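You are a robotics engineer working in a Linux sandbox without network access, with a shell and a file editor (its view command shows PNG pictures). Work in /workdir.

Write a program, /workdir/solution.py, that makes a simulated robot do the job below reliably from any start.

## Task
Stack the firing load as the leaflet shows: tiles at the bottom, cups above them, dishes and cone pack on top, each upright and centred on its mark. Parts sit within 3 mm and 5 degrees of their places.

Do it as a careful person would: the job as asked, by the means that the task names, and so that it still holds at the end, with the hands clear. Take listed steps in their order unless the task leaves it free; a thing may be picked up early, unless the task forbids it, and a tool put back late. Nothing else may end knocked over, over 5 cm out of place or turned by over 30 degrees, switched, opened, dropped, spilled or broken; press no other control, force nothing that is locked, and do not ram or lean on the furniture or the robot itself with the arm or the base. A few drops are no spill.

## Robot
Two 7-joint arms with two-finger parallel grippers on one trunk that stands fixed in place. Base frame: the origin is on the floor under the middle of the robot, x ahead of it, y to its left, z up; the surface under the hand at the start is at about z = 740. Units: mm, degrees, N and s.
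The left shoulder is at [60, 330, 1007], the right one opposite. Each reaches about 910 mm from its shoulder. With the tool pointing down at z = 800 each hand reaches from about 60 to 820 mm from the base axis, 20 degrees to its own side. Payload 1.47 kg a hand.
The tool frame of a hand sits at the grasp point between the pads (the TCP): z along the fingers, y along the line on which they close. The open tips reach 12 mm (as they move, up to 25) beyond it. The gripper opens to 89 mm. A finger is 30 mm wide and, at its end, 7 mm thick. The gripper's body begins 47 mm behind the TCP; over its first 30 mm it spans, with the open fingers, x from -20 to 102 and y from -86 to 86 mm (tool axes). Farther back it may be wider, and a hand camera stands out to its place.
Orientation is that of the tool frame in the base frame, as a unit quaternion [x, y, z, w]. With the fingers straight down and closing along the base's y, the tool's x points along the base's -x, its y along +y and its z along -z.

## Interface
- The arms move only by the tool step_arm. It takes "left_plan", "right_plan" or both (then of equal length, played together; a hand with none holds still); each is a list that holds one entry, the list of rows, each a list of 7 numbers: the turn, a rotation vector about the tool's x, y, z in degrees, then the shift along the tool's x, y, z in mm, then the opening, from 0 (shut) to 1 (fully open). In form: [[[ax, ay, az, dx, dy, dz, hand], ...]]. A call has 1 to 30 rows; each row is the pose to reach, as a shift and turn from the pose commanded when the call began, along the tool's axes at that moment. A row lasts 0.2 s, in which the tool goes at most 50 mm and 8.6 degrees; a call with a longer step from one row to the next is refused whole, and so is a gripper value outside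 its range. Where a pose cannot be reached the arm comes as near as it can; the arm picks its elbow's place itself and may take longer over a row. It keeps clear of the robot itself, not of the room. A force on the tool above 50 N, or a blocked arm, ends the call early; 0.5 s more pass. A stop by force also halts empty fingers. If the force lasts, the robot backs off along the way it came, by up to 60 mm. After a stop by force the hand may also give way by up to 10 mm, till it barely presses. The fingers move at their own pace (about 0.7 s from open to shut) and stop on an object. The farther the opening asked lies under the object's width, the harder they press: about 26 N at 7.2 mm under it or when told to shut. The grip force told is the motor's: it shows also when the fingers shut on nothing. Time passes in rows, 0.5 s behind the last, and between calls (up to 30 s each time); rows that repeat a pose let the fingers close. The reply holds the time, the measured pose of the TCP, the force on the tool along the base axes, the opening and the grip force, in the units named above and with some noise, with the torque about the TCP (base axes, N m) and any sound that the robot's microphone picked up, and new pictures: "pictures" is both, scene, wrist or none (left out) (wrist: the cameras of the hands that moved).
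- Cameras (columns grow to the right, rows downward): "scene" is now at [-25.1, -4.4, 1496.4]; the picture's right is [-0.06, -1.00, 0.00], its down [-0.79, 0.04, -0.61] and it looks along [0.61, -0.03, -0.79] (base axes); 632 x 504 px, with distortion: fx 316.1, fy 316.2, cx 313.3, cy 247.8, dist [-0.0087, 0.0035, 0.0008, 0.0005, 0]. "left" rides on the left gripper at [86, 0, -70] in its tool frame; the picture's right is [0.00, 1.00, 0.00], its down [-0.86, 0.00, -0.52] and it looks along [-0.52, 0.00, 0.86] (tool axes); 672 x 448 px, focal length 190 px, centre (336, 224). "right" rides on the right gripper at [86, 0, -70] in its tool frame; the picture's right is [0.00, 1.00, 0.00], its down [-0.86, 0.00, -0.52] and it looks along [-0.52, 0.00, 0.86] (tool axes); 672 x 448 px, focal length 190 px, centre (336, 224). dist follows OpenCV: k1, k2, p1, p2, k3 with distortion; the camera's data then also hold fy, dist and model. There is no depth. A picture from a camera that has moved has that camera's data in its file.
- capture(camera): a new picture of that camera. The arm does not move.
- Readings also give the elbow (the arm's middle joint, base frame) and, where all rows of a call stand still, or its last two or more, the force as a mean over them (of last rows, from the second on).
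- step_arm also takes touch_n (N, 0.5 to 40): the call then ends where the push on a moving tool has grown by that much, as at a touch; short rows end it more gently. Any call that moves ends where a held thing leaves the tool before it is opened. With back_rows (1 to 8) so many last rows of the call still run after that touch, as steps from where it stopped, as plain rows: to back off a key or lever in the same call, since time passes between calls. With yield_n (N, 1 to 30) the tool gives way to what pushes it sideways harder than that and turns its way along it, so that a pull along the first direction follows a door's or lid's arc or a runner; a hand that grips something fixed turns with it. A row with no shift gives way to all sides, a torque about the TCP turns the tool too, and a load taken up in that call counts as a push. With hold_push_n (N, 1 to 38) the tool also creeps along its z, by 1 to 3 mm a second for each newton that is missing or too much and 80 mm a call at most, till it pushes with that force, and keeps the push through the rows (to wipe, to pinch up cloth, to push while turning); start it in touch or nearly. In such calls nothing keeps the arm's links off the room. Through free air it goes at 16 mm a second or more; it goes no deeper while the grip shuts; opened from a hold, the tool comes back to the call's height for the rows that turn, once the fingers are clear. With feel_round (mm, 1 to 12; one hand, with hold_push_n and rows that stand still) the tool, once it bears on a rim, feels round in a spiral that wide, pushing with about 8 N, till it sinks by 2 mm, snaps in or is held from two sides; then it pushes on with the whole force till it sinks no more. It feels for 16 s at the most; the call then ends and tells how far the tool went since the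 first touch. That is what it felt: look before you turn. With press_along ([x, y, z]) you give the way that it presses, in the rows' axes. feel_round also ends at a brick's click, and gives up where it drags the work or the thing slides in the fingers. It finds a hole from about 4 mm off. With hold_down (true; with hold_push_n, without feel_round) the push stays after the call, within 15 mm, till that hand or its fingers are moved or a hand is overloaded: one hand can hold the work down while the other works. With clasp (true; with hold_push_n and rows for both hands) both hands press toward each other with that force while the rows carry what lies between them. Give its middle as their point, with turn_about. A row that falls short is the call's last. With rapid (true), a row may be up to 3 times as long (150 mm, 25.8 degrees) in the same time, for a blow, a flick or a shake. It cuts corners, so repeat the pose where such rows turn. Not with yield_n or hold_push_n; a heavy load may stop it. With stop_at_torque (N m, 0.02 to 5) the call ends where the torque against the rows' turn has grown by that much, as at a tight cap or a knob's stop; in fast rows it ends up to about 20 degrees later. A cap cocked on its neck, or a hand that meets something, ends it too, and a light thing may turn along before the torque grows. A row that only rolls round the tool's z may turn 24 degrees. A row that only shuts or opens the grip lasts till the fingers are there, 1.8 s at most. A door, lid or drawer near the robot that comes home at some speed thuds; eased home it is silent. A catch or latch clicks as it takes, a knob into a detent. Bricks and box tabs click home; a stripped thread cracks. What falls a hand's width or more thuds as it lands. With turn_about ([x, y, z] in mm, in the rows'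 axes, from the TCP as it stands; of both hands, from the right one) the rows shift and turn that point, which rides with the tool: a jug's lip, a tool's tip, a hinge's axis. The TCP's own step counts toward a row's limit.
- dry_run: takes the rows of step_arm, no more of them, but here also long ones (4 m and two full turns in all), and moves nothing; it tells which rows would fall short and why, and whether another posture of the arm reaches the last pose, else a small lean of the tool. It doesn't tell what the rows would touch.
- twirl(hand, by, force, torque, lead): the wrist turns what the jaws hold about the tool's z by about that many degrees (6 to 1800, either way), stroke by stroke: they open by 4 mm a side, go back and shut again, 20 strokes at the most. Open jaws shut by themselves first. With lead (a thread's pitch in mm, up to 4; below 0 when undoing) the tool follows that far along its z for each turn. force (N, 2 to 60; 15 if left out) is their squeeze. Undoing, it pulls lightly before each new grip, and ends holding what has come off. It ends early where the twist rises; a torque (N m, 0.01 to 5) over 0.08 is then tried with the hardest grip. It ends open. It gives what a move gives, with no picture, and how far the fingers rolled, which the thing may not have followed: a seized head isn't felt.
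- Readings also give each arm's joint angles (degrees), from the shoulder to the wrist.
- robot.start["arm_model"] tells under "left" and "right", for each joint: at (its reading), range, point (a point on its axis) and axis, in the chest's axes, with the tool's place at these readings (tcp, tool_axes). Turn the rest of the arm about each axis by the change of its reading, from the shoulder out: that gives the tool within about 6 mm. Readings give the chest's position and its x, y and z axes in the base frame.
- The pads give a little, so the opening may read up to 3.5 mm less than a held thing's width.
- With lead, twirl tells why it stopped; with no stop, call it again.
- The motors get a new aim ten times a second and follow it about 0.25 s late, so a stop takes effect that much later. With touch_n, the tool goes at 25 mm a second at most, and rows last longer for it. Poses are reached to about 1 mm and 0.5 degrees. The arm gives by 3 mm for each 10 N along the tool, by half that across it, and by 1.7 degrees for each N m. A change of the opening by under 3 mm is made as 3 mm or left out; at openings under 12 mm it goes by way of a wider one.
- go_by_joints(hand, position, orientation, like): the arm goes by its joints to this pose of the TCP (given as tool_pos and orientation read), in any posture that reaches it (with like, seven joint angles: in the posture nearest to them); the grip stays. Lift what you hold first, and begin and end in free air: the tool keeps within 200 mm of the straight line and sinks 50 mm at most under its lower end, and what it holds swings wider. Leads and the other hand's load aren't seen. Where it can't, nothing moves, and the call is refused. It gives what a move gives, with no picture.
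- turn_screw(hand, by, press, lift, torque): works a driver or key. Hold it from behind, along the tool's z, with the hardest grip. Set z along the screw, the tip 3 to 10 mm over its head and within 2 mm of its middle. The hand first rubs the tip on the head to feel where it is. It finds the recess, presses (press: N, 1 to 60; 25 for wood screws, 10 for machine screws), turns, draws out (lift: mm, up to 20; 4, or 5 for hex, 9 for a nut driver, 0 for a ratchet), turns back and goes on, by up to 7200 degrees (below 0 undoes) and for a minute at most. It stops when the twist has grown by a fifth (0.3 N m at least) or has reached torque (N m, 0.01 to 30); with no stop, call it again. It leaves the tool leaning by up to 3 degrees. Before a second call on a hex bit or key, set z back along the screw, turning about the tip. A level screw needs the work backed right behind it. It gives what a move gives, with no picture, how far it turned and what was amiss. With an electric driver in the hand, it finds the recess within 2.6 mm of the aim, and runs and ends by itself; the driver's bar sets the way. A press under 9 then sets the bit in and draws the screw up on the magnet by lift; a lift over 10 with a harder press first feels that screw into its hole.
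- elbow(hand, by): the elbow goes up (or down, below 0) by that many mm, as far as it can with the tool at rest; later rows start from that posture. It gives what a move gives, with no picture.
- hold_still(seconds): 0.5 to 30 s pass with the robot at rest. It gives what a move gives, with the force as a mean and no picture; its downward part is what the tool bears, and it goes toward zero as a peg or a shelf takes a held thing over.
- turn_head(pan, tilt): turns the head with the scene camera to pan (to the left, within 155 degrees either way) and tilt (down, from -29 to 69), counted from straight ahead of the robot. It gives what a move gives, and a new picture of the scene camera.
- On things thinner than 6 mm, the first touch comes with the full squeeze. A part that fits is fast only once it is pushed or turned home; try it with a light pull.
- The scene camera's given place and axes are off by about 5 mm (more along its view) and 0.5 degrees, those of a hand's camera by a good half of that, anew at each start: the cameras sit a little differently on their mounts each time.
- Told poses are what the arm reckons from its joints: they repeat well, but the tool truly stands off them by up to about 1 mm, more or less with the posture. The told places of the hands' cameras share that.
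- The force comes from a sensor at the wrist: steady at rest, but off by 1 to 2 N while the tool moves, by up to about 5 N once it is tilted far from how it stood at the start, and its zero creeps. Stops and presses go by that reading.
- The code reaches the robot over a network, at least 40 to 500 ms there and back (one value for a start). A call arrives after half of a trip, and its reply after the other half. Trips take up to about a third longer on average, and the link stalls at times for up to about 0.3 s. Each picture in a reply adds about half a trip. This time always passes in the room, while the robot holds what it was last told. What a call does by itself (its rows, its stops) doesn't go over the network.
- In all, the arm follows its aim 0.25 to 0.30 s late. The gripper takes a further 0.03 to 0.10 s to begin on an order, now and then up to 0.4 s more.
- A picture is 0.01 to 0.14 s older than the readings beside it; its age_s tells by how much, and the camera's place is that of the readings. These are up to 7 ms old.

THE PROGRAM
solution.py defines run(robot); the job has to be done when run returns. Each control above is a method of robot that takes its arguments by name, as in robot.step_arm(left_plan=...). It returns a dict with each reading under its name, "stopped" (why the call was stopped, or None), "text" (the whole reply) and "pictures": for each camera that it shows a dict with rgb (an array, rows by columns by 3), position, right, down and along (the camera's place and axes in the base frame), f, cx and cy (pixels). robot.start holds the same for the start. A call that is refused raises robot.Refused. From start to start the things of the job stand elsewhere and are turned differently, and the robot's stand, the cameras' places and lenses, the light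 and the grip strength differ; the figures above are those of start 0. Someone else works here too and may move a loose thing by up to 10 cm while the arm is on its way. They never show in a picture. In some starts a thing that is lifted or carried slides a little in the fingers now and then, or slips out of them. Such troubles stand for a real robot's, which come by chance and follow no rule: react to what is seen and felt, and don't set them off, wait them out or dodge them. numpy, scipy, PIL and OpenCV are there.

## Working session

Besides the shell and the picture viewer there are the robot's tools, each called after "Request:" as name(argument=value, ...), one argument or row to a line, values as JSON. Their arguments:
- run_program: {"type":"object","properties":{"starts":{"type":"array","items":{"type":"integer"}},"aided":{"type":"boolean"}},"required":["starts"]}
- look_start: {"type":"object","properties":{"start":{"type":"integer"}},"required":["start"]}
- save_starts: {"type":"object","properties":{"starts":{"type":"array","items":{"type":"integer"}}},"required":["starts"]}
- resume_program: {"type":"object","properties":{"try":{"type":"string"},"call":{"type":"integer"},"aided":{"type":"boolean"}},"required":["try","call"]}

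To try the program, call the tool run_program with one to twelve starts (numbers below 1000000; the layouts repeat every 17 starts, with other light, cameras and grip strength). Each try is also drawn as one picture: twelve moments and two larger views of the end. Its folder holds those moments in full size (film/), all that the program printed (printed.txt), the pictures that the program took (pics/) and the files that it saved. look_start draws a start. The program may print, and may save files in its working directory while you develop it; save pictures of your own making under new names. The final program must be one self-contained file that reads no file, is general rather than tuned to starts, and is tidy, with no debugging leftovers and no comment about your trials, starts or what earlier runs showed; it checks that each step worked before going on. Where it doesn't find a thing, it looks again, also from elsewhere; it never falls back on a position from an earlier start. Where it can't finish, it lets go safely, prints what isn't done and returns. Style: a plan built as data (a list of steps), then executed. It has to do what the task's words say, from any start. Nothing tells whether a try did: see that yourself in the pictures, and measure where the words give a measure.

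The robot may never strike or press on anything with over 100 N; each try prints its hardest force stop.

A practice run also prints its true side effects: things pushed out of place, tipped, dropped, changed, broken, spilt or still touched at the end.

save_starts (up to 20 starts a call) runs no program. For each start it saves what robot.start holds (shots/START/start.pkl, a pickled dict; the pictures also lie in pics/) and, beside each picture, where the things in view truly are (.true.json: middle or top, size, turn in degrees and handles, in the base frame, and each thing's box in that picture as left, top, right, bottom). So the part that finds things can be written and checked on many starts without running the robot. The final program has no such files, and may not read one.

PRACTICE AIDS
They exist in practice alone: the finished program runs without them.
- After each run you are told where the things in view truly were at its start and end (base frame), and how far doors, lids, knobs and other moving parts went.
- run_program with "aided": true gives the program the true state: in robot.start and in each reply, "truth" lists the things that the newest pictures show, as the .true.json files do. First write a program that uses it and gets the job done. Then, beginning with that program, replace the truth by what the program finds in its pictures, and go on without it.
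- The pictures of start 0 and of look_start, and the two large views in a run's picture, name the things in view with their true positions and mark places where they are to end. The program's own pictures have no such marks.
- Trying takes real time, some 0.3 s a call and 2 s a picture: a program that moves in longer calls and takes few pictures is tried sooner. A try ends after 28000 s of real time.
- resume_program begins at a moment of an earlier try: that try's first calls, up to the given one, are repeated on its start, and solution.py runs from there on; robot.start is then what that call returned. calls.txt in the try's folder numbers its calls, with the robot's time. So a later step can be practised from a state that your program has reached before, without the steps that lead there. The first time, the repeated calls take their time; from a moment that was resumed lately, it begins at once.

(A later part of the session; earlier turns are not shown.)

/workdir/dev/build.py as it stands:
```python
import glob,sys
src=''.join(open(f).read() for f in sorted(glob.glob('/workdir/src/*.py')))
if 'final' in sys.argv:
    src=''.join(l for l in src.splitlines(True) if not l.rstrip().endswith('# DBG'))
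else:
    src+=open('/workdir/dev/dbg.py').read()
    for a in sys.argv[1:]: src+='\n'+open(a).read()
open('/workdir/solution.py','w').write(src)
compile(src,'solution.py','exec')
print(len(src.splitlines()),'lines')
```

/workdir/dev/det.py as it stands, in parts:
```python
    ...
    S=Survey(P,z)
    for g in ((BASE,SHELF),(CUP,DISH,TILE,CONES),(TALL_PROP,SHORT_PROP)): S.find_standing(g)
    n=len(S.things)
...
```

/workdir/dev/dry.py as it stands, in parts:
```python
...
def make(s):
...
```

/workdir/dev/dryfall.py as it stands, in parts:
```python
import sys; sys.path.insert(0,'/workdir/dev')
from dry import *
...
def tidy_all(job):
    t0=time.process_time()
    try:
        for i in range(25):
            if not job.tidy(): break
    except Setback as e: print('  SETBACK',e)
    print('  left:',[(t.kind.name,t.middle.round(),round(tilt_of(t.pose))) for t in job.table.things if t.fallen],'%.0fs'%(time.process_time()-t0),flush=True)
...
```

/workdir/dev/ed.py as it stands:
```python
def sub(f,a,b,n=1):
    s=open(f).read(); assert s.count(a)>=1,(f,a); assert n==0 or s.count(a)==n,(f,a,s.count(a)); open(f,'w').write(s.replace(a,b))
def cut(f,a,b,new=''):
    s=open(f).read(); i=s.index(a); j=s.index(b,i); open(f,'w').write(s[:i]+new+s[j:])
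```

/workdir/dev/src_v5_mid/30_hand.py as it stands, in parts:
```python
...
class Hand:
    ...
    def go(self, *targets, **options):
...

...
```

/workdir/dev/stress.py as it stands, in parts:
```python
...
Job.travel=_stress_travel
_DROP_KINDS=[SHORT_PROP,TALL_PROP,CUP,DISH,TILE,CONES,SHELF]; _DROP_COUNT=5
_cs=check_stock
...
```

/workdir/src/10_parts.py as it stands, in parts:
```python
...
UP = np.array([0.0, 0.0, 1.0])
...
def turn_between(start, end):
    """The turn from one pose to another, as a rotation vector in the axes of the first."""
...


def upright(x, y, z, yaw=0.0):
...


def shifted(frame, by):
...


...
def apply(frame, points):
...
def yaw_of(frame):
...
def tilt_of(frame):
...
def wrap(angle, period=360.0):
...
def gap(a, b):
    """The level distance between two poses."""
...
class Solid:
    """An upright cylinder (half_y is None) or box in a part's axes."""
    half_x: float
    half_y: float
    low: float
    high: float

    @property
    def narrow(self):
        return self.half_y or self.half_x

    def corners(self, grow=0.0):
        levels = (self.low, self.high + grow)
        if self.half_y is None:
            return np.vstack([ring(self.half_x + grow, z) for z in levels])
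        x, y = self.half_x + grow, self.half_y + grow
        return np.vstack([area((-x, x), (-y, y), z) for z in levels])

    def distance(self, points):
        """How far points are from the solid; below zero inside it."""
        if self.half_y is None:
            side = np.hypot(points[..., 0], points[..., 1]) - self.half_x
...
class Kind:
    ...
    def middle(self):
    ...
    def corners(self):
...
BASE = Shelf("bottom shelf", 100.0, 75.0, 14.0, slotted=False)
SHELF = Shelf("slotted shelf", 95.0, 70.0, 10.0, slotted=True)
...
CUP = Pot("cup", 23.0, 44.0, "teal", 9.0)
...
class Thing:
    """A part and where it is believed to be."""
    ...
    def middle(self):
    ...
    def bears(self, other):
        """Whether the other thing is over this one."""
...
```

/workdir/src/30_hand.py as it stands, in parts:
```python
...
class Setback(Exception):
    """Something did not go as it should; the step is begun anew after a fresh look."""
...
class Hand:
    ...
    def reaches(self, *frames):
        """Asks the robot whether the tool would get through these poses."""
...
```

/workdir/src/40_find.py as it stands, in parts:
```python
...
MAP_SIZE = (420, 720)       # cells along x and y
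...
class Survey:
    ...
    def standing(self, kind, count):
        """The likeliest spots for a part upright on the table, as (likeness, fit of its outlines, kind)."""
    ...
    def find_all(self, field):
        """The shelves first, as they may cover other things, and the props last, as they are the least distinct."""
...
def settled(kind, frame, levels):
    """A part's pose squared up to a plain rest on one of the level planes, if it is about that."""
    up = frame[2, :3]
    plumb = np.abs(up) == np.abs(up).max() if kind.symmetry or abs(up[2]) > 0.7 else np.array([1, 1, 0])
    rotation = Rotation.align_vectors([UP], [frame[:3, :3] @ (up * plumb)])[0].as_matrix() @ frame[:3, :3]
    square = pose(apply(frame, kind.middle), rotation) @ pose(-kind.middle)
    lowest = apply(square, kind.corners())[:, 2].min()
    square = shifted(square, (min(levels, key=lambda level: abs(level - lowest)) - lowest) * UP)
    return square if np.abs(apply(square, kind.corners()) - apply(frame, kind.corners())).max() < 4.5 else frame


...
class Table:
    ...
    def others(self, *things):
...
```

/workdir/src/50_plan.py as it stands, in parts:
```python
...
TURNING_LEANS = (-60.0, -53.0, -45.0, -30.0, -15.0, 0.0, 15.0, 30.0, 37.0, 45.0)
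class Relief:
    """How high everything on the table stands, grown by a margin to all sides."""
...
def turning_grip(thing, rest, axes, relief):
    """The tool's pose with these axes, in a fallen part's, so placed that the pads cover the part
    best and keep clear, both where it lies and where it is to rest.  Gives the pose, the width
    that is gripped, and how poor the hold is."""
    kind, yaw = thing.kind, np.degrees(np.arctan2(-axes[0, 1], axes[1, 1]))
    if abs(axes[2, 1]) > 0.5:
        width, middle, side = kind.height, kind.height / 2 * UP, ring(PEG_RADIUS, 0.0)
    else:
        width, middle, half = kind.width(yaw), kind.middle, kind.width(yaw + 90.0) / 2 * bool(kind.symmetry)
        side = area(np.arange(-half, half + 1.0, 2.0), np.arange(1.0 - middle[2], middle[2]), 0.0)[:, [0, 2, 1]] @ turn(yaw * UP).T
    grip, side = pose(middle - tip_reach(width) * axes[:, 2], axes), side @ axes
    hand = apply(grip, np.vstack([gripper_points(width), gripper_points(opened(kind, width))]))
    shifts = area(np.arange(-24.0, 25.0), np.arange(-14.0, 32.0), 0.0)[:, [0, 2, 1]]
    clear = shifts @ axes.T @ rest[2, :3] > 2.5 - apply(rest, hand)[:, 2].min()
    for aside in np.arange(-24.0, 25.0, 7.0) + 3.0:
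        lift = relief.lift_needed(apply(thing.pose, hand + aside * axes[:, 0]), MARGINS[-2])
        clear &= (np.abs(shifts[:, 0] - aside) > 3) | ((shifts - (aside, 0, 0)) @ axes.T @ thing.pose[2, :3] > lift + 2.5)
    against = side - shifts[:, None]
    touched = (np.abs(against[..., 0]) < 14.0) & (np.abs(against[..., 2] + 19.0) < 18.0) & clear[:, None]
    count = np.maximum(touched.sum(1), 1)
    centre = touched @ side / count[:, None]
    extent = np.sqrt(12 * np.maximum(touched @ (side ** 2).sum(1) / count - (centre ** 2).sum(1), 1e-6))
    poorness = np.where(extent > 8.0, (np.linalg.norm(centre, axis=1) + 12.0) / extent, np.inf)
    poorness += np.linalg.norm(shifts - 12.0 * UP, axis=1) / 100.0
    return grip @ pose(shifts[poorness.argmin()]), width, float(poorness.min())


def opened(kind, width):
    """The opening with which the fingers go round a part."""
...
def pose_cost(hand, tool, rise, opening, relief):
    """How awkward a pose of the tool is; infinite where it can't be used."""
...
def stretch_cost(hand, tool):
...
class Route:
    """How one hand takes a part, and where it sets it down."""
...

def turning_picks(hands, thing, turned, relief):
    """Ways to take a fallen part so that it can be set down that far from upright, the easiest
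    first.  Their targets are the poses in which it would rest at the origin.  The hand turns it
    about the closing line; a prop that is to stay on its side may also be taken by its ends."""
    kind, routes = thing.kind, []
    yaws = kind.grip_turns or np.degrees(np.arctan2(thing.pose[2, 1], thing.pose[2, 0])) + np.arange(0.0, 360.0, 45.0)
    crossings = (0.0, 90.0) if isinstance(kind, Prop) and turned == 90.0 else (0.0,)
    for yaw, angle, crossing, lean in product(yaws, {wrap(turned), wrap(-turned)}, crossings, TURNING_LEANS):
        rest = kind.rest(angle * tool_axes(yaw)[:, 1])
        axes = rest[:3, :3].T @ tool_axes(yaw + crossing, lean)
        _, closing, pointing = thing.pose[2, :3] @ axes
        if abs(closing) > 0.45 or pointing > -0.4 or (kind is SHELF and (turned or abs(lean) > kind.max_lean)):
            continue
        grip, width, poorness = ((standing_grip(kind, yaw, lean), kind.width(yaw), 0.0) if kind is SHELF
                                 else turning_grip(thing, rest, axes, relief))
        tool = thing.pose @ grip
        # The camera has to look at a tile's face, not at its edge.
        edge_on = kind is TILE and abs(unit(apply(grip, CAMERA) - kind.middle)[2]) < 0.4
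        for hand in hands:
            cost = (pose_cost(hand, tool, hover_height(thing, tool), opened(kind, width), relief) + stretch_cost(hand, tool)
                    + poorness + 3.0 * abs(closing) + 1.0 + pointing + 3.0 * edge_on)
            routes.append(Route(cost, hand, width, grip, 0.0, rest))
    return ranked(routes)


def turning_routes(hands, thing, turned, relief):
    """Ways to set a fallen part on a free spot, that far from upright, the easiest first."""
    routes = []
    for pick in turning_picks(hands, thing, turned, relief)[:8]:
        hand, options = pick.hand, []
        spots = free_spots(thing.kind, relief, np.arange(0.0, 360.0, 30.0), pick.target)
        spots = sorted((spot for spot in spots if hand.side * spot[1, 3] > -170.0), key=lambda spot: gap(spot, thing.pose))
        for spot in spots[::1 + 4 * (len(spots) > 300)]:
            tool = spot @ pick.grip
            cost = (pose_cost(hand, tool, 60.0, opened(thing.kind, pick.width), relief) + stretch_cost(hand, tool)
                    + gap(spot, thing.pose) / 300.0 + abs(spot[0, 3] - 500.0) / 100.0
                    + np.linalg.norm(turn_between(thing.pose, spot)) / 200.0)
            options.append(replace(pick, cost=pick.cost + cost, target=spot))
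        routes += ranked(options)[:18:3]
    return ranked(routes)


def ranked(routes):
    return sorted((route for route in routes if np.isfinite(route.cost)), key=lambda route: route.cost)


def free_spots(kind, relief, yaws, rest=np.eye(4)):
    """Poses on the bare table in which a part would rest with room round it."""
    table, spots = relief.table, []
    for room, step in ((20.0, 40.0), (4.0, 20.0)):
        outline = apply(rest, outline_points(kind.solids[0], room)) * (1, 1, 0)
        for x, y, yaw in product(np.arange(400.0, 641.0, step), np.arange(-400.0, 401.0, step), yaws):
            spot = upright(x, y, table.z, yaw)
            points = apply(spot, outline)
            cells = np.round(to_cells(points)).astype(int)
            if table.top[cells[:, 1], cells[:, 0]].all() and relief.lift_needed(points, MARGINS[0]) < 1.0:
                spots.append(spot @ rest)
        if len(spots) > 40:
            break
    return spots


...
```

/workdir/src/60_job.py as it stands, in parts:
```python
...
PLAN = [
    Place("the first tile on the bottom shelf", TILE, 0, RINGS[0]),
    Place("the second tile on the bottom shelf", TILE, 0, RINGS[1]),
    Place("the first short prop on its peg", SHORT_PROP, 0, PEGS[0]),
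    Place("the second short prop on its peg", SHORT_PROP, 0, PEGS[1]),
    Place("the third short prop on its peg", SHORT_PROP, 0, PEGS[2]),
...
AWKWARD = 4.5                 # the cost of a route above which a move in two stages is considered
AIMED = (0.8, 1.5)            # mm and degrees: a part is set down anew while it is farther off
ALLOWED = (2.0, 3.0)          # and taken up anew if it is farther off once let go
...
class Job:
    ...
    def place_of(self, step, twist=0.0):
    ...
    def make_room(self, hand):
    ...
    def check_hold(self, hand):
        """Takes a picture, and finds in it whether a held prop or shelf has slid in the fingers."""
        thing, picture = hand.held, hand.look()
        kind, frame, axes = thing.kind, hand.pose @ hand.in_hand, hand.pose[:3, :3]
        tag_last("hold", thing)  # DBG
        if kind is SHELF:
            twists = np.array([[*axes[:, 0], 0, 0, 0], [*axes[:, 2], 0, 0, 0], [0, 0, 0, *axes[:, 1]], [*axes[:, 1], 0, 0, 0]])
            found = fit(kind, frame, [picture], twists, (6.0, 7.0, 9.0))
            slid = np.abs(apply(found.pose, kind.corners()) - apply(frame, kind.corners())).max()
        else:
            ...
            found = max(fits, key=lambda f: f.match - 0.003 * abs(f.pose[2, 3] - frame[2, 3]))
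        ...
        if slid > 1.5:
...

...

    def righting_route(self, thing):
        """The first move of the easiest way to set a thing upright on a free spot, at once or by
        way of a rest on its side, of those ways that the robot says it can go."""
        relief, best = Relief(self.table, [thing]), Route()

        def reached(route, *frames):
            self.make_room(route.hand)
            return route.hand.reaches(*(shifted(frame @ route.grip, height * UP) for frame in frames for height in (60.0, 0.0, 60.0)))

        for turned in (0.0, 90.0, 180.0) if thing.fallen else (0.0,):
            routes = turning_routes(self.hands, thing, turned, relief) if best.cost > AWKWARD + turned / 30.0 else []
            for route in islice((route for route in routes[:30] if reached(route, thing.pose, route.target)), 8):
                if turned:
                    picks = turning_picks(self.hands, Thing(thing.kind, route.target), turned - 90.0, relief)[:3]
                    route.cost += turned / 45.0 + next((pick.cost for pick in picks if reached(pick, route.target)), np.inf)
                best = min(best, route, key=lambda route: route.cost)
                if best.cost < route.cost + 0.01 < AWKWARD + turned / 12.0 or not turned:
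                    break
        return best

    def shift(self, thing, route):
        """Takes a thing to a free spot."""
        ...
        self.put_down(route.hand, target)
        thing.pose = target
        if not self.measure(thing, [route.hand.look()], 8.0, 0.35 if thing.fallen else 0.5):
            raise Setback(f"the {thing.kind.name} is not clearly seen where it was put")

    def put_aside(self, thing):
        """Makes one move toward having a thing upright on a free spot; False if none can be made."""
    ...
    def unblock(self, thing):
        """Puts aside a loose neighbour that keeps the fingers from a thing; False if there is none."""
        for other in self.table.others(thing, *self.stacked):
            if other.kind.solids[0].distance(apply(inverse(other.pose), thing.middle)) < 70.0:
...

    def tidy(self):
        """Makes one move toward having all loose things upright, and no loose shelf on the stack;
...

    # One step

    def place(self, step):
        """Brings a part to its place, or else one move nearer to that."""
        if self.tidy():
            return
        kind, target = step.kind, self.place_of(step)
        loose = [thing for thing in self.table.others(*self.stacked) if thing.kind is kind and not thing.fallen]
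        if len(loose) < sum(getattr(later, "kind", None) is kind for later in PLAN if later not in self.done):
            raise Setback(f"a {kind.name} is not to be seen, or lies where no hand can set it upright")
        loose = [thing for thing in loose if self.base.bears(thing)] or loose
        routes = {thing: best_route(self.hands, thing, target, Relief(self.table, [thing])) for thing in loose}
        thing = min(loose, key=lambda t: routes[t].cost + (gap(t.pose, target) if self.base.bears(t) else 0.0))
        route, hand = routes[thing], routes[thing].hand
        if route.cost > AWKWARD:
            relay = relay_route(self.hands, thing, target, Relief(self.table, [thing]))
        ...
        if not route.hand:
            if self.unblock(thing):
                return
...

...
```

```bash
cd /workdir; cat > /tmp/e4.py <<'EOF'
import sys; sys.path.insert(0,'/workdir/dev')
from ed import *
f='src/40_find.py'
sub(f,"    return square if np.abs(apply(square, kind.corners()) - apply(frame, kind.corners())).max() < 4.5 else frame",
"    body = kind.solids[0].corners()\n    return square if np.abs(apply(square, body) - apply(frame, body)).max() < 4.5 else frame")
f='src/10_parts.py'
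sub(f,'''    @property
    def overlap(self):''','''    @property
    def steadiness(self):
        """From how far tilted it falls back on its underside."""
        return np.degrees(np.arctan2(self.solids[0].narrow, self.middle[2]))

    @property
    def overlap(self):''')
f='src/50_plan.py'
sub(f,'''    about the closing line; a prop that is to stay on its side may also be taken by its ends."""''',
'''    about the closing line, and may leave the last bit to the part's weight.  A prop that is to stay
    on its side may also be taken by its ends."""''')
sub(f,'''    for yaw, angle, crossing, lean in product(yaws, {wrap(turned), wrap(-turned)}, crossings, TURNING_LEANS):''',
'''    tilts = [turned] if turned or kind is SHELF else [tilt for tilt in (0.0, 15.0, 30.0) if tilt < 0.6 * kind.steadiness]
    angles = sorted({wrap(sign * tilt) for tilt in tilts for sign in (1, -1)})
    for yaw, angle, crossing, lean in product(yaws, angles, crossings, TURNING_LEANS):''')
sub(f,"+ 1.0 + pointing + 3.0 * edge_on)","+ 1.0 + pointing + 3.0 * edge_on\n                    + 4.0 * (abs(angle) - turned) / kind.steadiness)")
sub(f,"np.where(extent > 8.0,","np.where(extent > 9.0,")
sub(f,"+ poorness + 3.0 * abs(closing)","+ 1.5 * poorness + 3.0 * abs(closing)")
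f='src/60_job.py'
cut(f,"    def righting_route(self","    def shift(self",'''    def righting_route(self, thing):
        """The first move of the easiest way to set a thing upright on a free spot, at once or by
        way of another rest, of those ways that the robot says it can go."""
        relief, best = Relief(self.table, [thing]), Route()

        def feasible(part, turned, count):
            for route in turning_routes(self.hands, part, turned, relief)[:count]:
                self.make_room(route.hand)
                tools = [shifted(frame @ route.grip, height * UP) for frame in (part.pose, route.target) for height in (60.0, 0.0, 60.0)]
                if route.hand.reaches(*tools):
                    yield route

        for turned in (0.0, 90.0, 180.0):
            if turned < tilt_of(thing.pose) + 60.0 and best.cost > AWKWARD + turned / 25.0:
                for route in islice(feasible(thing, turned, 36), 4 if turned else 1):
                    if turned:
                        route.cost += turned / 30.0 + next(feasible(Thing(thing.kind, route.target), turned - 90.0, 6), Route()).cost
                    best = min(best, route, key=lambda route: route.cost)
        return best

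''')
sub(f,"        thing.pose = target\n","        thing.pose = target if tilt_of(target) > 45.0 else upright(*apply(target, thing.kind.middle)[:2], self.table.z, yaw_of(target))\n")
cut(f,"        for other in self.table.others(thing, *self.stacked):","    def tidy(self",'''        def free(*without):
            relief = Relief(self.table, [thing, *without])
            return any(turning_picks(self.hands, thing, turned, relief) for turned in (0.0, 90.0, 180.0)
                       if turned < tilt_of(thing.pose) + 60.0)

        near = [other for other in self.table.others(thing, *self.stacked) if gap(other.pose, thing.pose) < 200.0]
        return not free() and any(free(other) and self.put_aside(other) for other in near)

''')
EOF
python3 /tmp/e4.py; export OMP_NUM_THREADS=1; (timeout 550 python3 dev/dryfall.py case 0 1 3 4 5 7 8 10 11 13 14 15 16 17 18 > /tmp/c.txt 2>&1 &); timeout 500 python3 dev/dryfall.py 1 24 | awk '!s[$0]++'
```

```text
== 0 layout 4 short prop (90, 0, 0) gap 15
SHIFT short prop 90 [561. -23. 752.] to 15 [522. -83. 743.] right 4.9 [(163, 15), (-60, -60)]
  left: [] 1s
== 1 layout 15 tall prop (90, 0, 0) gap 21
SHIFT tall prop 90 [456.  -8. 752.] to 90 [492. 200. 752.] left 7.7 [(-14, 15), (0, 15)]
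SHIFT tall prop 90 [520. 200. 752.] to 0 [520. 200. 740.] left 2.6 [(180, 30), (120, -60)]
  left: [] 3s
== 2 layout 10 cup (90, 0, 0) gap 17
SHIFT cup 90 [ 480. -383.  763.] to 15 [ 557. -355.  746.] right 3.4 [(-63, -38), (-60, 37)]
== 3 layout 5 dish (180, 0, 0) gap 13
SHIFT dish 180 [ 445. -287.  751.] to 180 [ 400. -400.  761.] right 15.2 [(-105, 0), (-90, 0)]
SHIFT dish 180 [ 400. -400.  751.] to 90 [ 485. -289.  767.] right 10.4 [(90, 37), (-60, -53)]
SHIFT dish 90 [ 480. -280.  767.] to 15 [ 402. -401.  748.] right 3.9 [(-60, 15), (-30, -60)]
  left: [] 10s
== 4 layout 12 tile (180, 0, 0) gap 52
  left: [('tile', array([ 419., -289.,  744.]), 180)] 2s
== 5 layout 7 cone pack (90, 0, 0) gap 21
SHIFT cone pack 90 [630. 381. 749.] to 30 [477. 282. 745.] left 5.8 [(148, 0), (150, -60)]
== 6 layout 9 short prop (90, 0, 0) gap 8
SHIFT short prop 90 [ 620. -132.  752.] to 90 [ 474. -331.  752.] right 9.5 [(-124, 0), (-120, 0)]
SHIFT short prop 90 [ 480. -320.  752.] to 15 [ 477. -320.  743.] right 3.9 [(-120, 15), (180, -60)]
  left: [] 5s
== 7 layout 1 tall prop (90, 0, 0) gap 18
SHIFT tall prop 90 [625. 114. 752.] to 90 [494. 136. 752.] left 12.2 [(71, 15), (-150, 15)]
SHIFT tall prop 90 [480. 160. 752.] to 0 [480. 240. 741.] left 6.2 [(120, -45), (30, 45)]
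== 8 layout 6 cup (90, 0, 0) gap 13
SHIFT cup 90 [ 449. -363.  762.] to 0 [ 480. -360.  740.] right 2.4 [(-144, 37), (-60, -53)]
== 9 layout 12 dish (180, 0, 0) gap 15
SHIFT dish 180 [ 478. -360.  750.] to 90 [ 471. -395.  767.] right 9.7 [(-79, -53), (-30, 37)]
SHIFT dish 90 [ 480. -400.  767.] to 15 [ 438. -399.  747.] right 3.3 [(-30, -38), (-30, 37)]
  left: [] 8s
== 10 layout 12 tile (180, 0, 0) gap 16
  left: [('tile', array([458., 299., 744.]), 180)] 3s
== 11 layout 5 cone pack (90, 0, 0) gap 28
SHIFT cone pack 90 [ 455. -277.  750.] to 15 [ 481. -281.  743.] right 5.8 [(-87, 22), (-60, -53)]
== 12 layout 12 short prop (90, 0, 0) gap 10
SHIFT short prop 90 [528. 132. 752.] to 15 [482. 117. 743.] left 4.6 [(118, -45), (120, 30)]
== 13 layout 3 tall prop (90, 0, 0) gap 10
  left: [('tall prop', array([551., 211., 752.]), 90)] 2s
== 14 layout 10 cup (90, 0, 0) gap 16
  left: [('cup', array([511., 398., 763.]), 90)] 5s
== 15 layout 10 dish (180, 0, 0) gap 21
SHIFT dish 180 [ 389. -283.  750.] to 90 [ 435. -409.  767.] right 10.2 [(-53, 30), (-120, -60)]
SHIFT dish 90 [ 440. -400.  767.] to 0 [ 400. -400.  740.] right 3.5 [(-120, 30), (-90, -60)]
== 16 layout 11 tile (180, 0, 0) gap 23
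  left: [('tile', array([665., 220., 745.]), 180)] 2s
== 17 layout 16 cone pack (100, 0, 0) gap 49
SHIFT cone pack 100 [401. -67. 751.] to 15 [ 438. -120.  743.] right 5.7 [(-50, 25), (180, -60)]
== 18 layout 15 short prop (90, 0, 0) gap 35
SHIFT short prop 90 [516. 297. 752.] to 15 [522. 203. 743.] left 3.4 [(23, 15), (60, -60)]
== 19 layout 6 tall prop (90, 0, 0) gap 10
  left: [('tall prop', array([444., 164., 752.]), 90)] 1s
== 20 layout 14 cup (180, 0, 0) gap 9
SHIFT cup 180 [543. 162. 762.] to 90 [501. 406. 763.] left 8.6 [(99, -60), (-165, 30)]
SHIFT cup 90 [480. 400. 763.] to 0 [480. 400. 740.] left 2.3 [(-165, -60), (165, 30)]
== 21 layout 3 dish (180, 0, 0) gap 27
SHIFT dish 180 [585. 189. 750.] to 90 [430. 243. 767.] left 12.6 [(174, 30), (165, -60)]
SHIFT dish 90 [440. 240. 767.] to 15 [458. 221. 747.] left 3.2 [(165, 15), (165, -60)]
  left: [] 25s
== 22 layout 14 tile (180, 0, 0) gap 22
  left: [('tile', array([ 611., -398.,  745.]), 180)] 6s
== 23 layout 5 cone pack (0, 90, 0) gap 21
SHIFT cone pack 90 [ 627. -186.  765.] to 30 [ 397. -402.  753.] right 9.3 [(-148, 0), (-150, -60)]
```

```bash
sleep 100; awk '!s[$0]++' /tmp/c.txt
```

```text
== case 0
SHIFT cup 90 [603. -16. 777.] to 15 [476. 236. 746.] left 4.0 [(92, -45), (46, 30)]
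SHIFT dish 45 [ 588. -265.  763.] to 0 [ 500. -160.  740.] right 2.6 [(-118, 0), (-67, -45)]
SHIFT tall prop 90 [514. -30. 752.] to 0 [520. -40. 740.] right 2.2 [(-46, 30), (-58, -60)]
SHIFT cone pack 9 [564.  40. 747.] to 0 [520.  80. 740.] left 2.4 [(74, -24), (90, -15)]
  left: [] 6s
== case 1
SHIFT slotted shelf 13 [692.  56. 761.] to 0 [620. 240. 740.] left 5.8 [(104, -16), (150, -15)]
SHIFT cup 90 [ 498. -170.  763.] to 15 [518. -75. 746.] right 4.5 [(158, -30), (-70, 45)]
SHIFT cup 90 [ 424. -100.  763.] to 0 [480.   0. 740.] right 2.3 [(-42, 37), (-160, -53)]
  left: [('short prop', array([622.,  77., 752.]), 90)] 5s
== case 3
SHIFT cup 90 [ 371. -179.  764.] to 15 [436.  76. 747.] left 4.5 [(100, -38), (48, 37)]
SHIFT dish 16 [ 476. -330.  757.] to 0 [ 400. -320.  741.] right 4.1 [(-25, -4), (-24, -15)]
SHIFT tall prop 90 [541.  70. 753.] to 0 [480. 240. 741.] left 4.7 [(-94, 30), (-154, -60)]
  left: [] 2s
== case 4
SHIFT cup 90 [ 371. -178.  764.] to 0 [440. 160. 741.] right 3.5 [(-80, 37), (-143, -53)]
SHIFT dish 16 [ 476. -330.  756.] to 0 [ 440. -280.  741.] right 3.5 [(-23, 26), (-55, 15)]
SHIFT tall prop 90 [500. 259. 753.] to 0 [480. 320. 741.] left 5.3 [(172, -60), (178, 30)]
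  left: [('slotted shelf', array([609., 241., 759.]), 7), ('tall prop', array([541.,  70., 753.]), 90)] 13s
== case 5
SHIFT cup 90 [ 391. -176.  764.] to 15 [ 394. -279.  747.] right 12.1 [(96, -30), (-12, 45)]
SHIFT tile 10 [ 450. -122.  763.] to 0 [440. 160. 741.] right 3.2 [(-97, 10), (-60, 0)]
SHIFT tall prop 90 [500. 259. 753.] to 0 [480. 320. 741.] left 5.3 [(172, -45), (29, 45)]
  left: [('slotted shelf', array([609., 241., 759.]), 7), ('tall prop', array([541.,  70., 753.]), 90)] 14s
== case 7
SHIFT short prop 90 [566.  87. 766.] to 15 [477. 282. 743.] left 4.5 [(178, 15), (150, -60)]
SHIFT cup 90 [ 582. -110.  763.] to 0 [400.  80. 740.] right 3.5 [(-75, -53), (-32, 37)]
SHIFT short prop 74 [524.   5. 754.] to 15 [397. 161. 743.] right 9.3 [(-19, -44), (-18, 15)]
  left: [('tall prop', array([485., 140., 752.]), 90)] 10s
== case 8
SHIFT short prop 90 [566.  88. 766.] to 15 [477. 282. 743.] left 4.5 [(179, 15), (150, -60)]
SHIFT short prop 74 [524.   5. 754.] to 90 [ 471. -191.  752.] right 11.6 [(163, -31), (134, -15)]
SHIFT short prop 90 [ 480. -200.  752.] to 15 [ 438. -198.  743.] right 4.5 [(134, 15), (134, -60)]
SHIFT tall prop 90 [485. 140. 752.] to 90 [490.  54. 752.] left 10.5 [(67, 0), (111, 0)]
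SHIFT tall prop 90 [480.  80. 752.] to 0 [480. 120. 740.] right 6.0 [(-69, 30), (171, -60)]
SHIFT tile 12 [ 538. -122.  749.] to 30 [ 441. -282.  751.] right 8.5 [(-169, 19), (-60, 37)]
SHIFT cup 90 [ 583. -110.  763.] to 0 [ 400. -120.  740.] right 3.3 [(105, 30), (143, -60)]
  left: [] 13s
== case 10
SHIFT dish 60 [ 539. -307.  765.] to 0 [ 440. -240.  740.] right 3.3 [(163, 7), (-156, -53)]
SHIFT cup 90 [ 493. -295.  763.] to 15 [ 395. -397.  746.] right 5.6 [(120, 15), (153, -60)]
SHIFT cup 90 [ 431. -135.  763.] to 0 [ 480. -160.  740.] left 2.2 [(31, 30), (66, -60)]
SHIFT tall prop 90 [441.  10. 752.] to 0 [440. -40. 740.] right 3.3 [(-85, -53), (-51, 37)]
SHIFT short prop 90 [463.  47. 752.] to 90 [485. 308. 752.] left 12.0 [(104, 0), (115, 0)]
SHIFT short prop 90 [480. 320. 752.] to 15 [481. 317. 743.] left 4.4 [(115, -45), (115, 30)]
SHIFT short prop 90 [481. 107. 752.] to 15 [403. 162. 743.] left 5.0 [(-6, 15), (27, -60)]
SHIFT dish 180 [ 471. -346.  750.] to 90 [ 516. -391.  767.] right 9.6 [(153, 30), (112, -60)]
SHIFT dish 90 [ 520. -400.  767.] to 15 [ 519. -398.  747.] right 2.9 [(-68, -45), (-68, 30)]
  left: [('tall prop', array([756., -80., 752.]), 90)] 21s
== case 11
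SHIFT dish 60 [ 539. -307.  765.] to 0 [ 440. -240.  740.] right 3.3 [(163, 0), (-177, -60)]
SHIFT cup 90 [ 493. -295.  763.] to 15 [ 397. -395.  746.] right 5.6 [(120, 15), (124, -60)]
SHIFT cup 90 [ 427. -130.  763.] to 0 [ 600. -160.  740.] left 3.5 [(29, 30), (108, -60)]
SHIFT tall prop 90 [440.  10. 752.] to 0 [440. -40. 740.] right 3.3 [(-84, -60), (-48, 30)]
SHIFT short prop 90 [462.  47. 752.] to 90 [485. 308. 752.] left 12.0 [(105, 0), (114, 0)]
SHIFT short prop 90 [480. 320. 752.] to 15 [481. 317. 743.] left 4.4 [(114, -45), (114, 30)]
SHIFT short prop 90 [481. 107. 752.] to 15 [403. 161. 743.] left 5.0 [(-6, 15), (24, -60)]
SHIFT dish 180 [ 471. -346.  750.] to 90 [ 517. -390.  767.] right 9.0 [(-165, 30), (108, -60)]
SHIFT dish 90 [ 520. -400.  767.] to 15 [ 498. -398.  747.] right 2.8 [(-72, -45), (-42, 30)]
SHIFT tile 172 [ 524. -134.  746.] to 90 [ 476. -122.  763.] left 11.8 [(73, -52), (30, 30)]
SHIFT tile 90 [ 480. -120.  763.] to 15 [ 499. -159.  746.] right 3.5 [(-150, 30), (150, -45)]
  left: [('tall prop', array([756., -81., 752.]), 90)] 54s
== case 13
SHIFT slotted shelf 9 [ 603. -176.  756.] to 0 [ 500. -340.  740.] right 1.9 [(-91, -15), (180, -15)]
SHIFT short prop 90 [363. 226. 752.] to 15 [437.  79. 743.] left 7.1 [(104, 15), (-158, -60)]
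SHIFT tall prop 90 [452. 229. 752.] to 90 [505. 413. 752.] left 10.5 [(60, -15), (28, -15)]
SHIFT tall prop 90 [480. 400. 752.] to 0 [440. 400. 740.] left 3.3 [(28, 30), (-152, -60)]
== case 14
SHIFT tile 170 [ 378. -157.  750.] to 90 [436.   0. 764.] right 11.6 [(-129, -63), (0, 37)]
SHIFT tile 90 [440.   0. 764.] to 15 [439.  39. 747.] right 4.1 [(180, 22), (-120, -53)]
  left: [] 22s
== case 15
  left: [('tile', array([498.,  85., 744.]), 180)] 3s
== case 16
SHIFT slotted shelf 4 [663. 301. 753.] to 0 [640. 380. 740.] left 2.4 [(132, -2), (180, 0)]
  left: [] 3s
== case 17
SHIFT slotted shelf 0 [551.  45. 786.] to 0 [520. 320. 741.] left 1.9 [(88, 0), (60, 0)]
SHIFT tall prop 25 [591. 110. 821.] to 0 [ 520. -120.  741.] right 3.6 [(-6, 18), (-33, 0)]
== case 18
SHIFT cup 90 [ 499. -201.  763.] to 0 [ 480. -200.  741.] right 2.8 [(63, 30), (103, -60)]
  left: [] 8s
```

```bash
cd /workdir; cat > /tmp/e5.py <<'EOF'
import sys; sys.path.insert(0,'/workdir/dev')
from ed import *
f='src/50_plan.py'
sub(f,"np.where(extent > 9.0,","np.where(extent > 7.5,")
cut(f,'def turning_routes(','def ranked','''def turning_routes(hands, thing, turned, relief):
    """Ways to set a fallen part on a free spot, that far from upright: the easiest first, and then
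    such as differ from those before in their grips and spots."""
    routes = []
    for pick in turning_picks(hands, thing, turned, relief)[:10]:
        hand = pick.hand
        spots = [spot for spot in free_spots(thing.kind, relief, np.arange(0.0, 360.0, 30.0), pick.target)
                 if hand.side * spot[1, 3] > -170.0]
        for spot in spots[::1 + 4 * (len(spots) > 400)]:
            tool = spot @ pick.grip
            cost = (pose_cost(hand, tool, 60.0, opened(thing.kind, pick.width), relief) + stretch_cost(hand, tool)
                    + gap(spot, thing.pose) / 300.0 + abs(spot[0, 3] - 500.0) / 100.0
                    + np.linalg.norm(turn_between(thing.pose, spot)) / 200.0)
            routes.append(replace(pick, cost=pick.cost + cost, target=spot))
    routes = ranked(routes)
    costs = np.array([route.cost for route in routes])
    for _ in routes:
        chosen = routes[costs.argmin()]
        costs += [np.inf if route is chosen else 0.3 * (route.grip is chosen.grip) + 0.8 * (gap(route.target, chosen.target) < 70.0)
                  for route in routes]
        yield chosen


''')
sub(f,"np.arange(400.0, 641.0, step), np.arange(-400.0, 401.0, step)","np.arange(380.0, 661.0, step), np.arange(-460.0, 461.0, step)")
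f='src/60_job.py'
sub(f,"for route in turning_routes(self.hands, part, turned, relief)[:count]:","for route in islice(turning_routes(self.hands, part, turned, relief), count):")
cut(f,"        for turned in (0.0, 90.0, 180.0):\n            if turned < tilt","    def shift(",'''        for turned in rests(thing):
            for count, route in enumerate(feasible(thing, turned, 30) if best.cost > AWKWARD + turned / 25.0 else ()):
                if turned:
                    onward = feasible(Thing(thing.kind, route.target), turned - 90.0, 6)
                    route.cost += turned / 30.0 + next(onward, Route()).cost
                best = min(best, route, key=lambda route: route.cost)
                if not turned or (best.hand and count >= 3):
                    break
        return best

''')
sub(f,'''            return any(turning_picks(self.hands, thing, turned, relief) for turned in (0.0, 90.0, 180.0)
                       if turned < tilt_of(thing.pose) + 60.0)''','''            return any(turning_picks(self.hands, thing, turned, relief) for turned in rests(thing))''')
sub('src/50_plan.py','def turning_picks(','''def rests(thing):
    """How far from upright a thing may be set down on its way to standing."""
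    return [turned for turned in (0.0, 90.0, 180.0) if turned < tilt_of(thing.pose) + 60.0]


def turning_picks(''')
cut(f,"    def tidy(self","    # One step",'''    def tidy(self, ready):
        """Makes one move toward having the loose things upright, but for those that are ready to be
        placed as they lie; False if there is none to make.  What lies uppermost comes first."""
        strays = [t for t in self.table.others(*self.stacked, *ready) if t.fallen or self.covers_stack(t)]
        strays.sort(key=lambda t: (t.kind is not SHELF, -t.middle[2]))
        return any(map(self.put_aside, strays)) or any(map(self.unblock, strays))

    def covers_stack(self, thing):
        return thing.kind is SHELF and thing.middle[2] > self.base.top and gap(thing.pose, self.base.pose) < 130.0

''')
cut(f,'''        if self.tidy():''','''        routes = {thing: best_route''','''        kind, target = step.kind, self.place_of(step)
        loose = [thing for thing in self.table.others(*self.stacked)
                 if thing.kind is kind and tilt_of(thing.pose) < ASKEW and not self.covers_stack(thing)]
        if self.tidy(loose):
            return
        if len(loose) < sum(getattr(later, "kind", None) is kind for later in PLAN if later not in self.done):
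            raise Setback(f"a {kind.name} is not to be seen, or lies where no hand can set it upright")
        loose = [thing for thing in loose if thing.fallen or self.base.bears(thing)] or loose
''')
sub(f,"            if self.unblock(thing):","            if (thing.fallen and self.put_aside(thing)) or self.unblock(thing):")
sub(f,'''        if kind is SHELF:
            # The shelf will hide''','''        if kind is SHELF:
            self.unsure = thing.fallen
            # The shelf will hide''')
sub(f,"        if route.cost > AWKWARD:","        if route.cost > AWKWARD and not thing.fallen:")
sub(f,"AIMED = (","ASKEW = 18.0                  # a part that is tilted less goes to its place as it lies\nAIMED = (")
sub('dev/dryfall.py','job.tidy()','job.tidy([])')
EOF
python3 /tmp/e5.py; export OMP_NUM_THREADS=1; (timeout 550 python3 dev/dryfall.py case 4 7 15 > /tmp/c.txt 2>&1 &); timeout 560 python3 dev/dryfall.py 1 24 | uniq; cat /tmp/c.txt
```

```text
== 0 layout 4 short prop (90, 0, 0) gap 15
SHIFT short prop 90 [561. -23. 752.] to 15 [ 542. -103.  743.] right 4.8 [(163, 15), (-60, -60)]
  left: [] 2s
== 1 layout 15 tall prop (90, 0, 0) gap 21
SHIFT tall prop 90 [456.  -8. 752.] to 90 [472. 220. 752.] left 7.7 [(-14, 15), (0, 15)]
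SHIFT tall prop 90 [500. 220. 752.] to 0 [500. 220. 740.] left 2.3 [(180, 30), (150, -60)]
  left: [] 5s
== 2 layout 10 cup (90, 0, 0) gap 17
SHIFT cup 90 [ 480. -383.  763.] to 15 [ 543. -375.  746.] right 3.3 [(-63, -38), (-120, 37)]
  left: [] 1s
== 3 layout 5 dish (180, 0, 0) gap 13
SHIFT dish 180 [ 445. -287.  751.] to 180 [ 420. -420.  761.] right 14.6 [(-105, 0), (-120, 0)]
SHIFT dish 180 [ 420. -420.  751.] to 90 [ 503. -410.  768.] right 9.8 [(-75, -60), (-105, 30)]
SHIFT dish 90 [ 500. -420.  768.] to 0 [ 420. -460.  741.] right 3.8 [(-105, -53), (-45, 37)]
  left: [] 19s
== 4 layout 12 tile (180, 0, 0) gap 52
SHIFT tile 180 [ 419. -289.  744.] to 90 [ 500. -376.  763.] right 11.6 [(-43, -60), (-90, 30)]
SHIFT tile 90 [ 500. -380.  763.] to 30 [ 459. -378.  751.] right 4.2 [(90, 0), (120, -60)]
  left: [] 12s
== 5 layout 7 cone pack (90, 0, 0) gap 21
SHIFT cone pack 90 [630. 381. 749.] to 30 [497. 302. 745.] left 5.5 [(148, 0), (150, -60)]
  left: [] 1s
== 6 layout 9 short prop (90, 0, 0) gap 8
SHIFT short prop 90 [ 620. -132.  752.] to 90 [494. 169. 752.] right 9.6 [(-124, -15), (-120, -15)]
SHIFT short prop 90 [500. 180. 752.] to 15 [497. 222. 743.] left 3.6 [(-120, 15), (150, -60)]
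  left: [] 8s
== 7 layout 1 tall prop (90, 0, 0) gap 18
SHIFT tall prop 90 [625. 114. 752.] to 90 [446. 244. 752.] left 9.2 [(71, 15), (30, 15)]
SHIFT tall prop 90 [460. 220. 752.] to 0 [460. 380. 741.] left 3.1 [(120, 30), (-150, -60)]
  left: [] 5s
== 8 layout 6 cup (90, 0, 0) gap 13
SHIFT cup 90 [ 449. -363.  762.] to 0 [ 500. -420.  740.] right 2.1 [(-144, 30), (90, -60)]
  left: [] 2s
== 9 layout 12 dish (180, 0, 0) gap 15
SHIFT dish 180 [ 478. -360.  750.] to 90 [ 451. -465.  767.] right 10.3 [(-79, 30), (-150, -60)]
SHIFT dish 90 [ 460. -460.  767.] to 0 [ 420. -460.  740.] right 3.4 [(-150, 30), (-120, -60)]
  left: [] 12s
== 10 layout 12 tile (180, 0, 0) gap 16
SHIFT tile 180 [458. 299. 744.] to 90 [496. 180. 763.] left 14.8 [(14, -53), (0, 37)]
SHIFT tile 90 [500. 180. 763.] to 30 [498. 141. 751.] left 3.9 [(180, 30), (150, -30)]
  left: [] 9s
== 11 layout 5 cone pack (90, 0, 0) gap 28
SHIFT cone pack 90 [ 455. -277.  750.] to 15 [ 620. -458.  743.] right 7.1 [(-87, 15), (90, -60)]
  left: [] 2s
== 12 layout 12 short prop (90, 0, 0) gap 10
SHIFT short prop 90 [528. 132. 752.] to 15 [502. 137. 743.] left 4.4 [(118, -45), (120, 30)]
  left: [] 2s
== 13 layout 3 tall prop (90, 0, 0) gap 10
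SHIFT tall prop 90 [551. 211. 752.] to 90 [474. 156. 752.] left 7.9 [(18, -15), (30, -15)]
SHIFT tall prop 90 [460. 180. 752.] to 0 [460. 140. 740.] left 2.9 [(120, -60), (90, 30)]
  left: [] 3s
== 14 layout 10 cup (90, 0, 0) gap 16
SHIFT cup 90 [511. 398. 763.] to 15 [503. 415. 746.] left 3.2 [(-164, 15), (-60, -60)]
  left: [] 2s
== 15 layout 10 dish (180, 0, 0) gap 21
SHIFT dish 180 [ 389. -283.  750.] to 90 [ 390. -303.  767.] right 10.1 [(-8, 37), (-15, -53)]
SHIFT dish 90 [ 380. -300.  767.] to 0 [ 420. -420.  740.] right 3.6 [(-15, 30), (-105, -60)]
  left: [] 7s
== 16 layout 11 tile (180, 0, 0) gap 23
SHIFT tile 180 [665. 220. 745.] to 180 [460. 220. 749.] left 13.1 [(21, 15), (30, 15)]
SHIFT tile 180 [460. 220. 745.] to 90 [464. 140. 763.] left 11.4 [(120, -60), (180, 30)]
SHIFT tile 90 [460. 140. 763.] to 15 [500. 259. 746.] left 3.5 [(0, 15), (-90, -60)]
  left: [] 18s
== 17 layout 16 cone pack (100, 0, 0) gap 49
SHIFT cone pack 100 [401. -67. 751.] to 30 [ 500. -343.  745.] right 5.4 [(-50, 10), (-90, -60)]
  left: [] 1s
== 18 layout 15 short prop (90, 0, 0) gap 35
SHIFT short prop 90 [516. 297. 752.] to 15 [497. 302. 743.] left 3.4 [(23, 15), (150, -60)]
  left: [] 1s
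== 19 layout 6 tall prop (90, 0, 0) gap 10
SHIFT tall prop 90 [444. 164. 752.] to 90 [513. 427. 752.] left 9.0 [(97, -30), (75, 15)]
SHIFT tall prop 90 [540. 420. 752.] to 0 [500. 420. 740.] left 2.4 [(165, 30), (-165, -60)]
  left: [] 3s
== 20 layout 14 cup (180, 0, 0) gap 9
SHIFT cup 180 [543. 162. 762.] to 90 [506. 359. 763.] left 8.8 [(99, -60), (105, 30)]
SHIFT cup 90 [500. 380. 763.] to 15 [501. 414. 746.] left 2.8 [(105, -38), (105, 37)]
  left: [] 3s
== 21 layout 3 dish (180, 0, 0) gap 27
SHIFT dish 180 [585. 189. 750.] to 180 [460. 260. 760.] left 12.0 [(-6, 0), (15, 0)]
SHIFT dish 180 [460. 260. 750.] to 90 [453. 267. 767.] left 9.8 [(15, 37), (135, -53)]
SHIFT dish 90 [460. 260. 767.] to 15 [458. 261. 747.] left 3.6 [(135, 22), (165, -53)]
  left: [] 56s
== 22 layout 14 tile (180, 0, 0) gap 22
SHIFT tile 180 [ 611. -398.  745.] to 90 [ 504. -458.  763.] right 11.5 [(-165, -60), (-150, 30)]
SHIFT tile 90 [ 500. -460.  763.] to 15 [ 501. -459.  746.] right 3.5 [(30, 15), (60, -60)]
  left: [] 9s
== 23 layout 5 cone pack (0, 90, 0) gap 21
SHIFT cone pack 90 [ 627. -186.  765.] to 30 [540.  97. 753.] right 9.2 [(-148, 0), (-90, -60)]
  left: [] 9s
== case 4
SHIFT slotted shelf 7 [609. 241. 759.] to 0 [660. 300. 741.] left 2.4 [(169, 7), (180, 0)]
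SHIFT cup 90 [ 371. -178.  764.] to 0 [ 380. -340.  741.] right 3.2 [(-80, 37), (-113, -53)]
SHIFT dish 16 [ 476. -330.  756.] to 0 [420.  60. 741.] right 5.2 [(157, -26), (155, -15)]
SHIFT tall prop 90 [541.  70. 753.] to 90 [457. 152. 753.] right 8.4 [(-94, -15), (-96, -15)]
SHIFT tall prop 90 [460. 180. 753.] to 0 [460. 180. 741.] left 3.4 [(84, -53), (24, 37)]
SHIFT tall prop 90 [500. 259. 753.] to 0 [500. 300. 741.] left 3.2 [(172, -60), (148, 30)]
  left: [] 15s
== case 7
SHIFT short prop 90 [566.  87. 766.] to 15 [497. 302. 743.] left 4.3 [(178, 15), (150, -60)]
SHIFT cup 90 [ 582. -110.  763.] to 0 [ 500. -460.  740.] right 2.9 [(-75, -53), (-32, 37)]
SHIFT short prop 74 [524.   5. 754.] to 15 [ 539. -177.  743.] right 8.8 [(-19, -44), (-78, 15)]
SHIFT tall prop 90 [485. 140. 752.] to 90 [432. 105. 752.] left 7.5 [(67, 0), (-10, 0)]
SHIFT tall prop 90 [460. 100. 752.] to 0 [500. 100. 740.] left 2.4 [(170, 30), (170, -60)]
  left: [] 18s
== case 15
SHIFT tile 180 [498.  85. 744.] to 180 [500. -20. 749.] left 12.3 [(-11, 0), (0, 0)]
SHIFT tile 180 [500. -20. 744.] to 90 [496. -20. 763.] left 10.7 [(180, -60), (0, 30)]
SHIFT tile 90 [500. -20. 763.] to 15 [499. -19. 746.] right 2.7 [(180, 15), (150, -60)]
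  left: [] 34s
```

```bash
cd /workdir; cp -r src dev/src_v5; python3 - <<'EOF'
import sys; sys.path.insert(0,'/workdir/dev')
from ed import *
f='dev/det.py'
cut(f,"    for g in ((BASE,SHELF),(CUP","    top,B=","    S.find_all(np.zeros(MAP_SIZE[::-1],bool)); n=[(t.kind.name,round(tilt_of(t.pose))) for t in S.things if t.fallen]\n")
sub('dev/stress.py','_DROP_COUNT=5','_DROP_COUNT=4')
EOF
export OMP_NUM_THREADS=1; python3 dev/build.py dev/stress.py; (python3 dev/det.py 0 2 > /tmp/d0.txt 2>&1 &); timeout 500 python3 dev/det.py 1 2 > /tmp/d1.txt 2>&1; sleep 15; cat /tmp/d0.txt /tmp/d1.txt
```

```text
2249 lines
== 2 z 741.0 [] 16 33.6s worst [1.65 0.53]
    botto (0.94, 0.29)/(0.75, 0.28) slott (0.88, 0.39)/(0.64, 0.27) short (1.02, 0.83)/(0.71, 0.63) tall  (0.94, 0.87)/(0.76, 0.46) tile (0.98, 0.98)/ cup (1.12, 0.83)/ dish (1.14, 0.91)/(0.58, 0.28) cone  (1.03, 0.83)/(0.6, 0.12)
== 4 z 740.2 [] 16 27.6s worst [2.05 0.53]
    botto (0.95, 0.57)/(0.74, 0.3) slott (0.94, 0.58)/(0.58, 0.14) short (1.02, 0.87)/(0.73, 0.67) tall  (0.73, 0.91)/(0.69, 0.38) tile (0.97, 0.98)/ cup (1.08, 0.76)/ dish (1.15, 0.9)/ cone  (1.09, 0.93)/
== 6 z 739.7 [] 16 25.4s worst [1.33 0.42]
    botto (0.92, 0.37)/(0.76, 0.25) slott (0.91, 0.26)/(0.61, 0.28) short (0.82, 0.88)/(0.76, 0.54) tall  (0.94, 0.91)/(0.72, 0.46) tile (0.97, 0.88)/ cup (1.09, 0.73)/ dish (1.15, 0.78)/(0.59, 0.21) cone  (1.07, 0.96)/(0.7, 0.27)
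== 8 z 740.2 [] 16 26.0s worst [1.32 0.72]
    botto (0.95, 0.47)/(0.73, 0.26) slott (0.88, 0.56)/(0.56, 0.16) short (1.06, 0.84)/(0.73, 0.6) tall  (0.8, 0.96)/(0.68, 0.42) tile (0.98, 0.89)/ cup (1.07, 0.88)/ dish (1.16, 0.85)/ cone  (1.07, 0.9)/(0.69, 0.64)
== 10 z 740.5 [] 16 26.7s worst [2.19 0.46]
    botto (0.95, 0.5)/(0.74, 0.22) slott (0.94, 0.31)/(0.61, 0.19) short (0.79, 0.89)/(0.81, 0.48) tall  (0.95, 0.84)/(0.74, 0.47) tile (0.96, 1.0)/ cup (1.15, 0.78)/ dish (1.18, 0.78)/ cone  (1.04, 0.84)/(0.61, 0.35)
== 12 z 740.0 [] 16 32.7s worst [1.01 0.62]
    botto (0.96, 0.7)/(0.74, 0.3) slott (0.9, 0.41)/ short (1.04, 0.92)/(0.72, 0.64) tall  (0.81, 0.94)/(0.68, 0.57) tile (0.98, 0.95)/ cup (1.07, 0.87)/ dish (1.17, 0.78)/ cone  (1.12, 0.78)/(0.7, 0.3)
== 14 z 740.3 [] 16 31.4s worst [1.74 0.63]
    botto (0.97, 0.67)/(0.71, 0.26) slott (0.92, 0.55)/(0.57, 0.34) short (1.01, 0.79)/(0.69, 0.58) tall  (0.9, 0.82)/(0.67, 0.47) tile (0.98, 0.89)/ cup (1.1, 0.84)/ dish (1.16, 0.82)/ cone  (1.1, 0.69)/(0.57, 0.39)
== 16 z 740.6 [] 16 32.2s worst [1.31 0.49]
    botto (0.95, 0.62)/(0.75, 0.28) slott (0.94, 0.47)/(0.58, 0.13) short (1.04, 0.92)/(0.77, 0.6) tall  (0.91, 0.92)/(0.58, 0.42) tile (0.97, 0.88)/ cup (1.1, 0.88)/ dish (1.09, 0.83)/(0.58, 0.22) cone  (1.06, 0.97)/(0.61, 0.35)
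```

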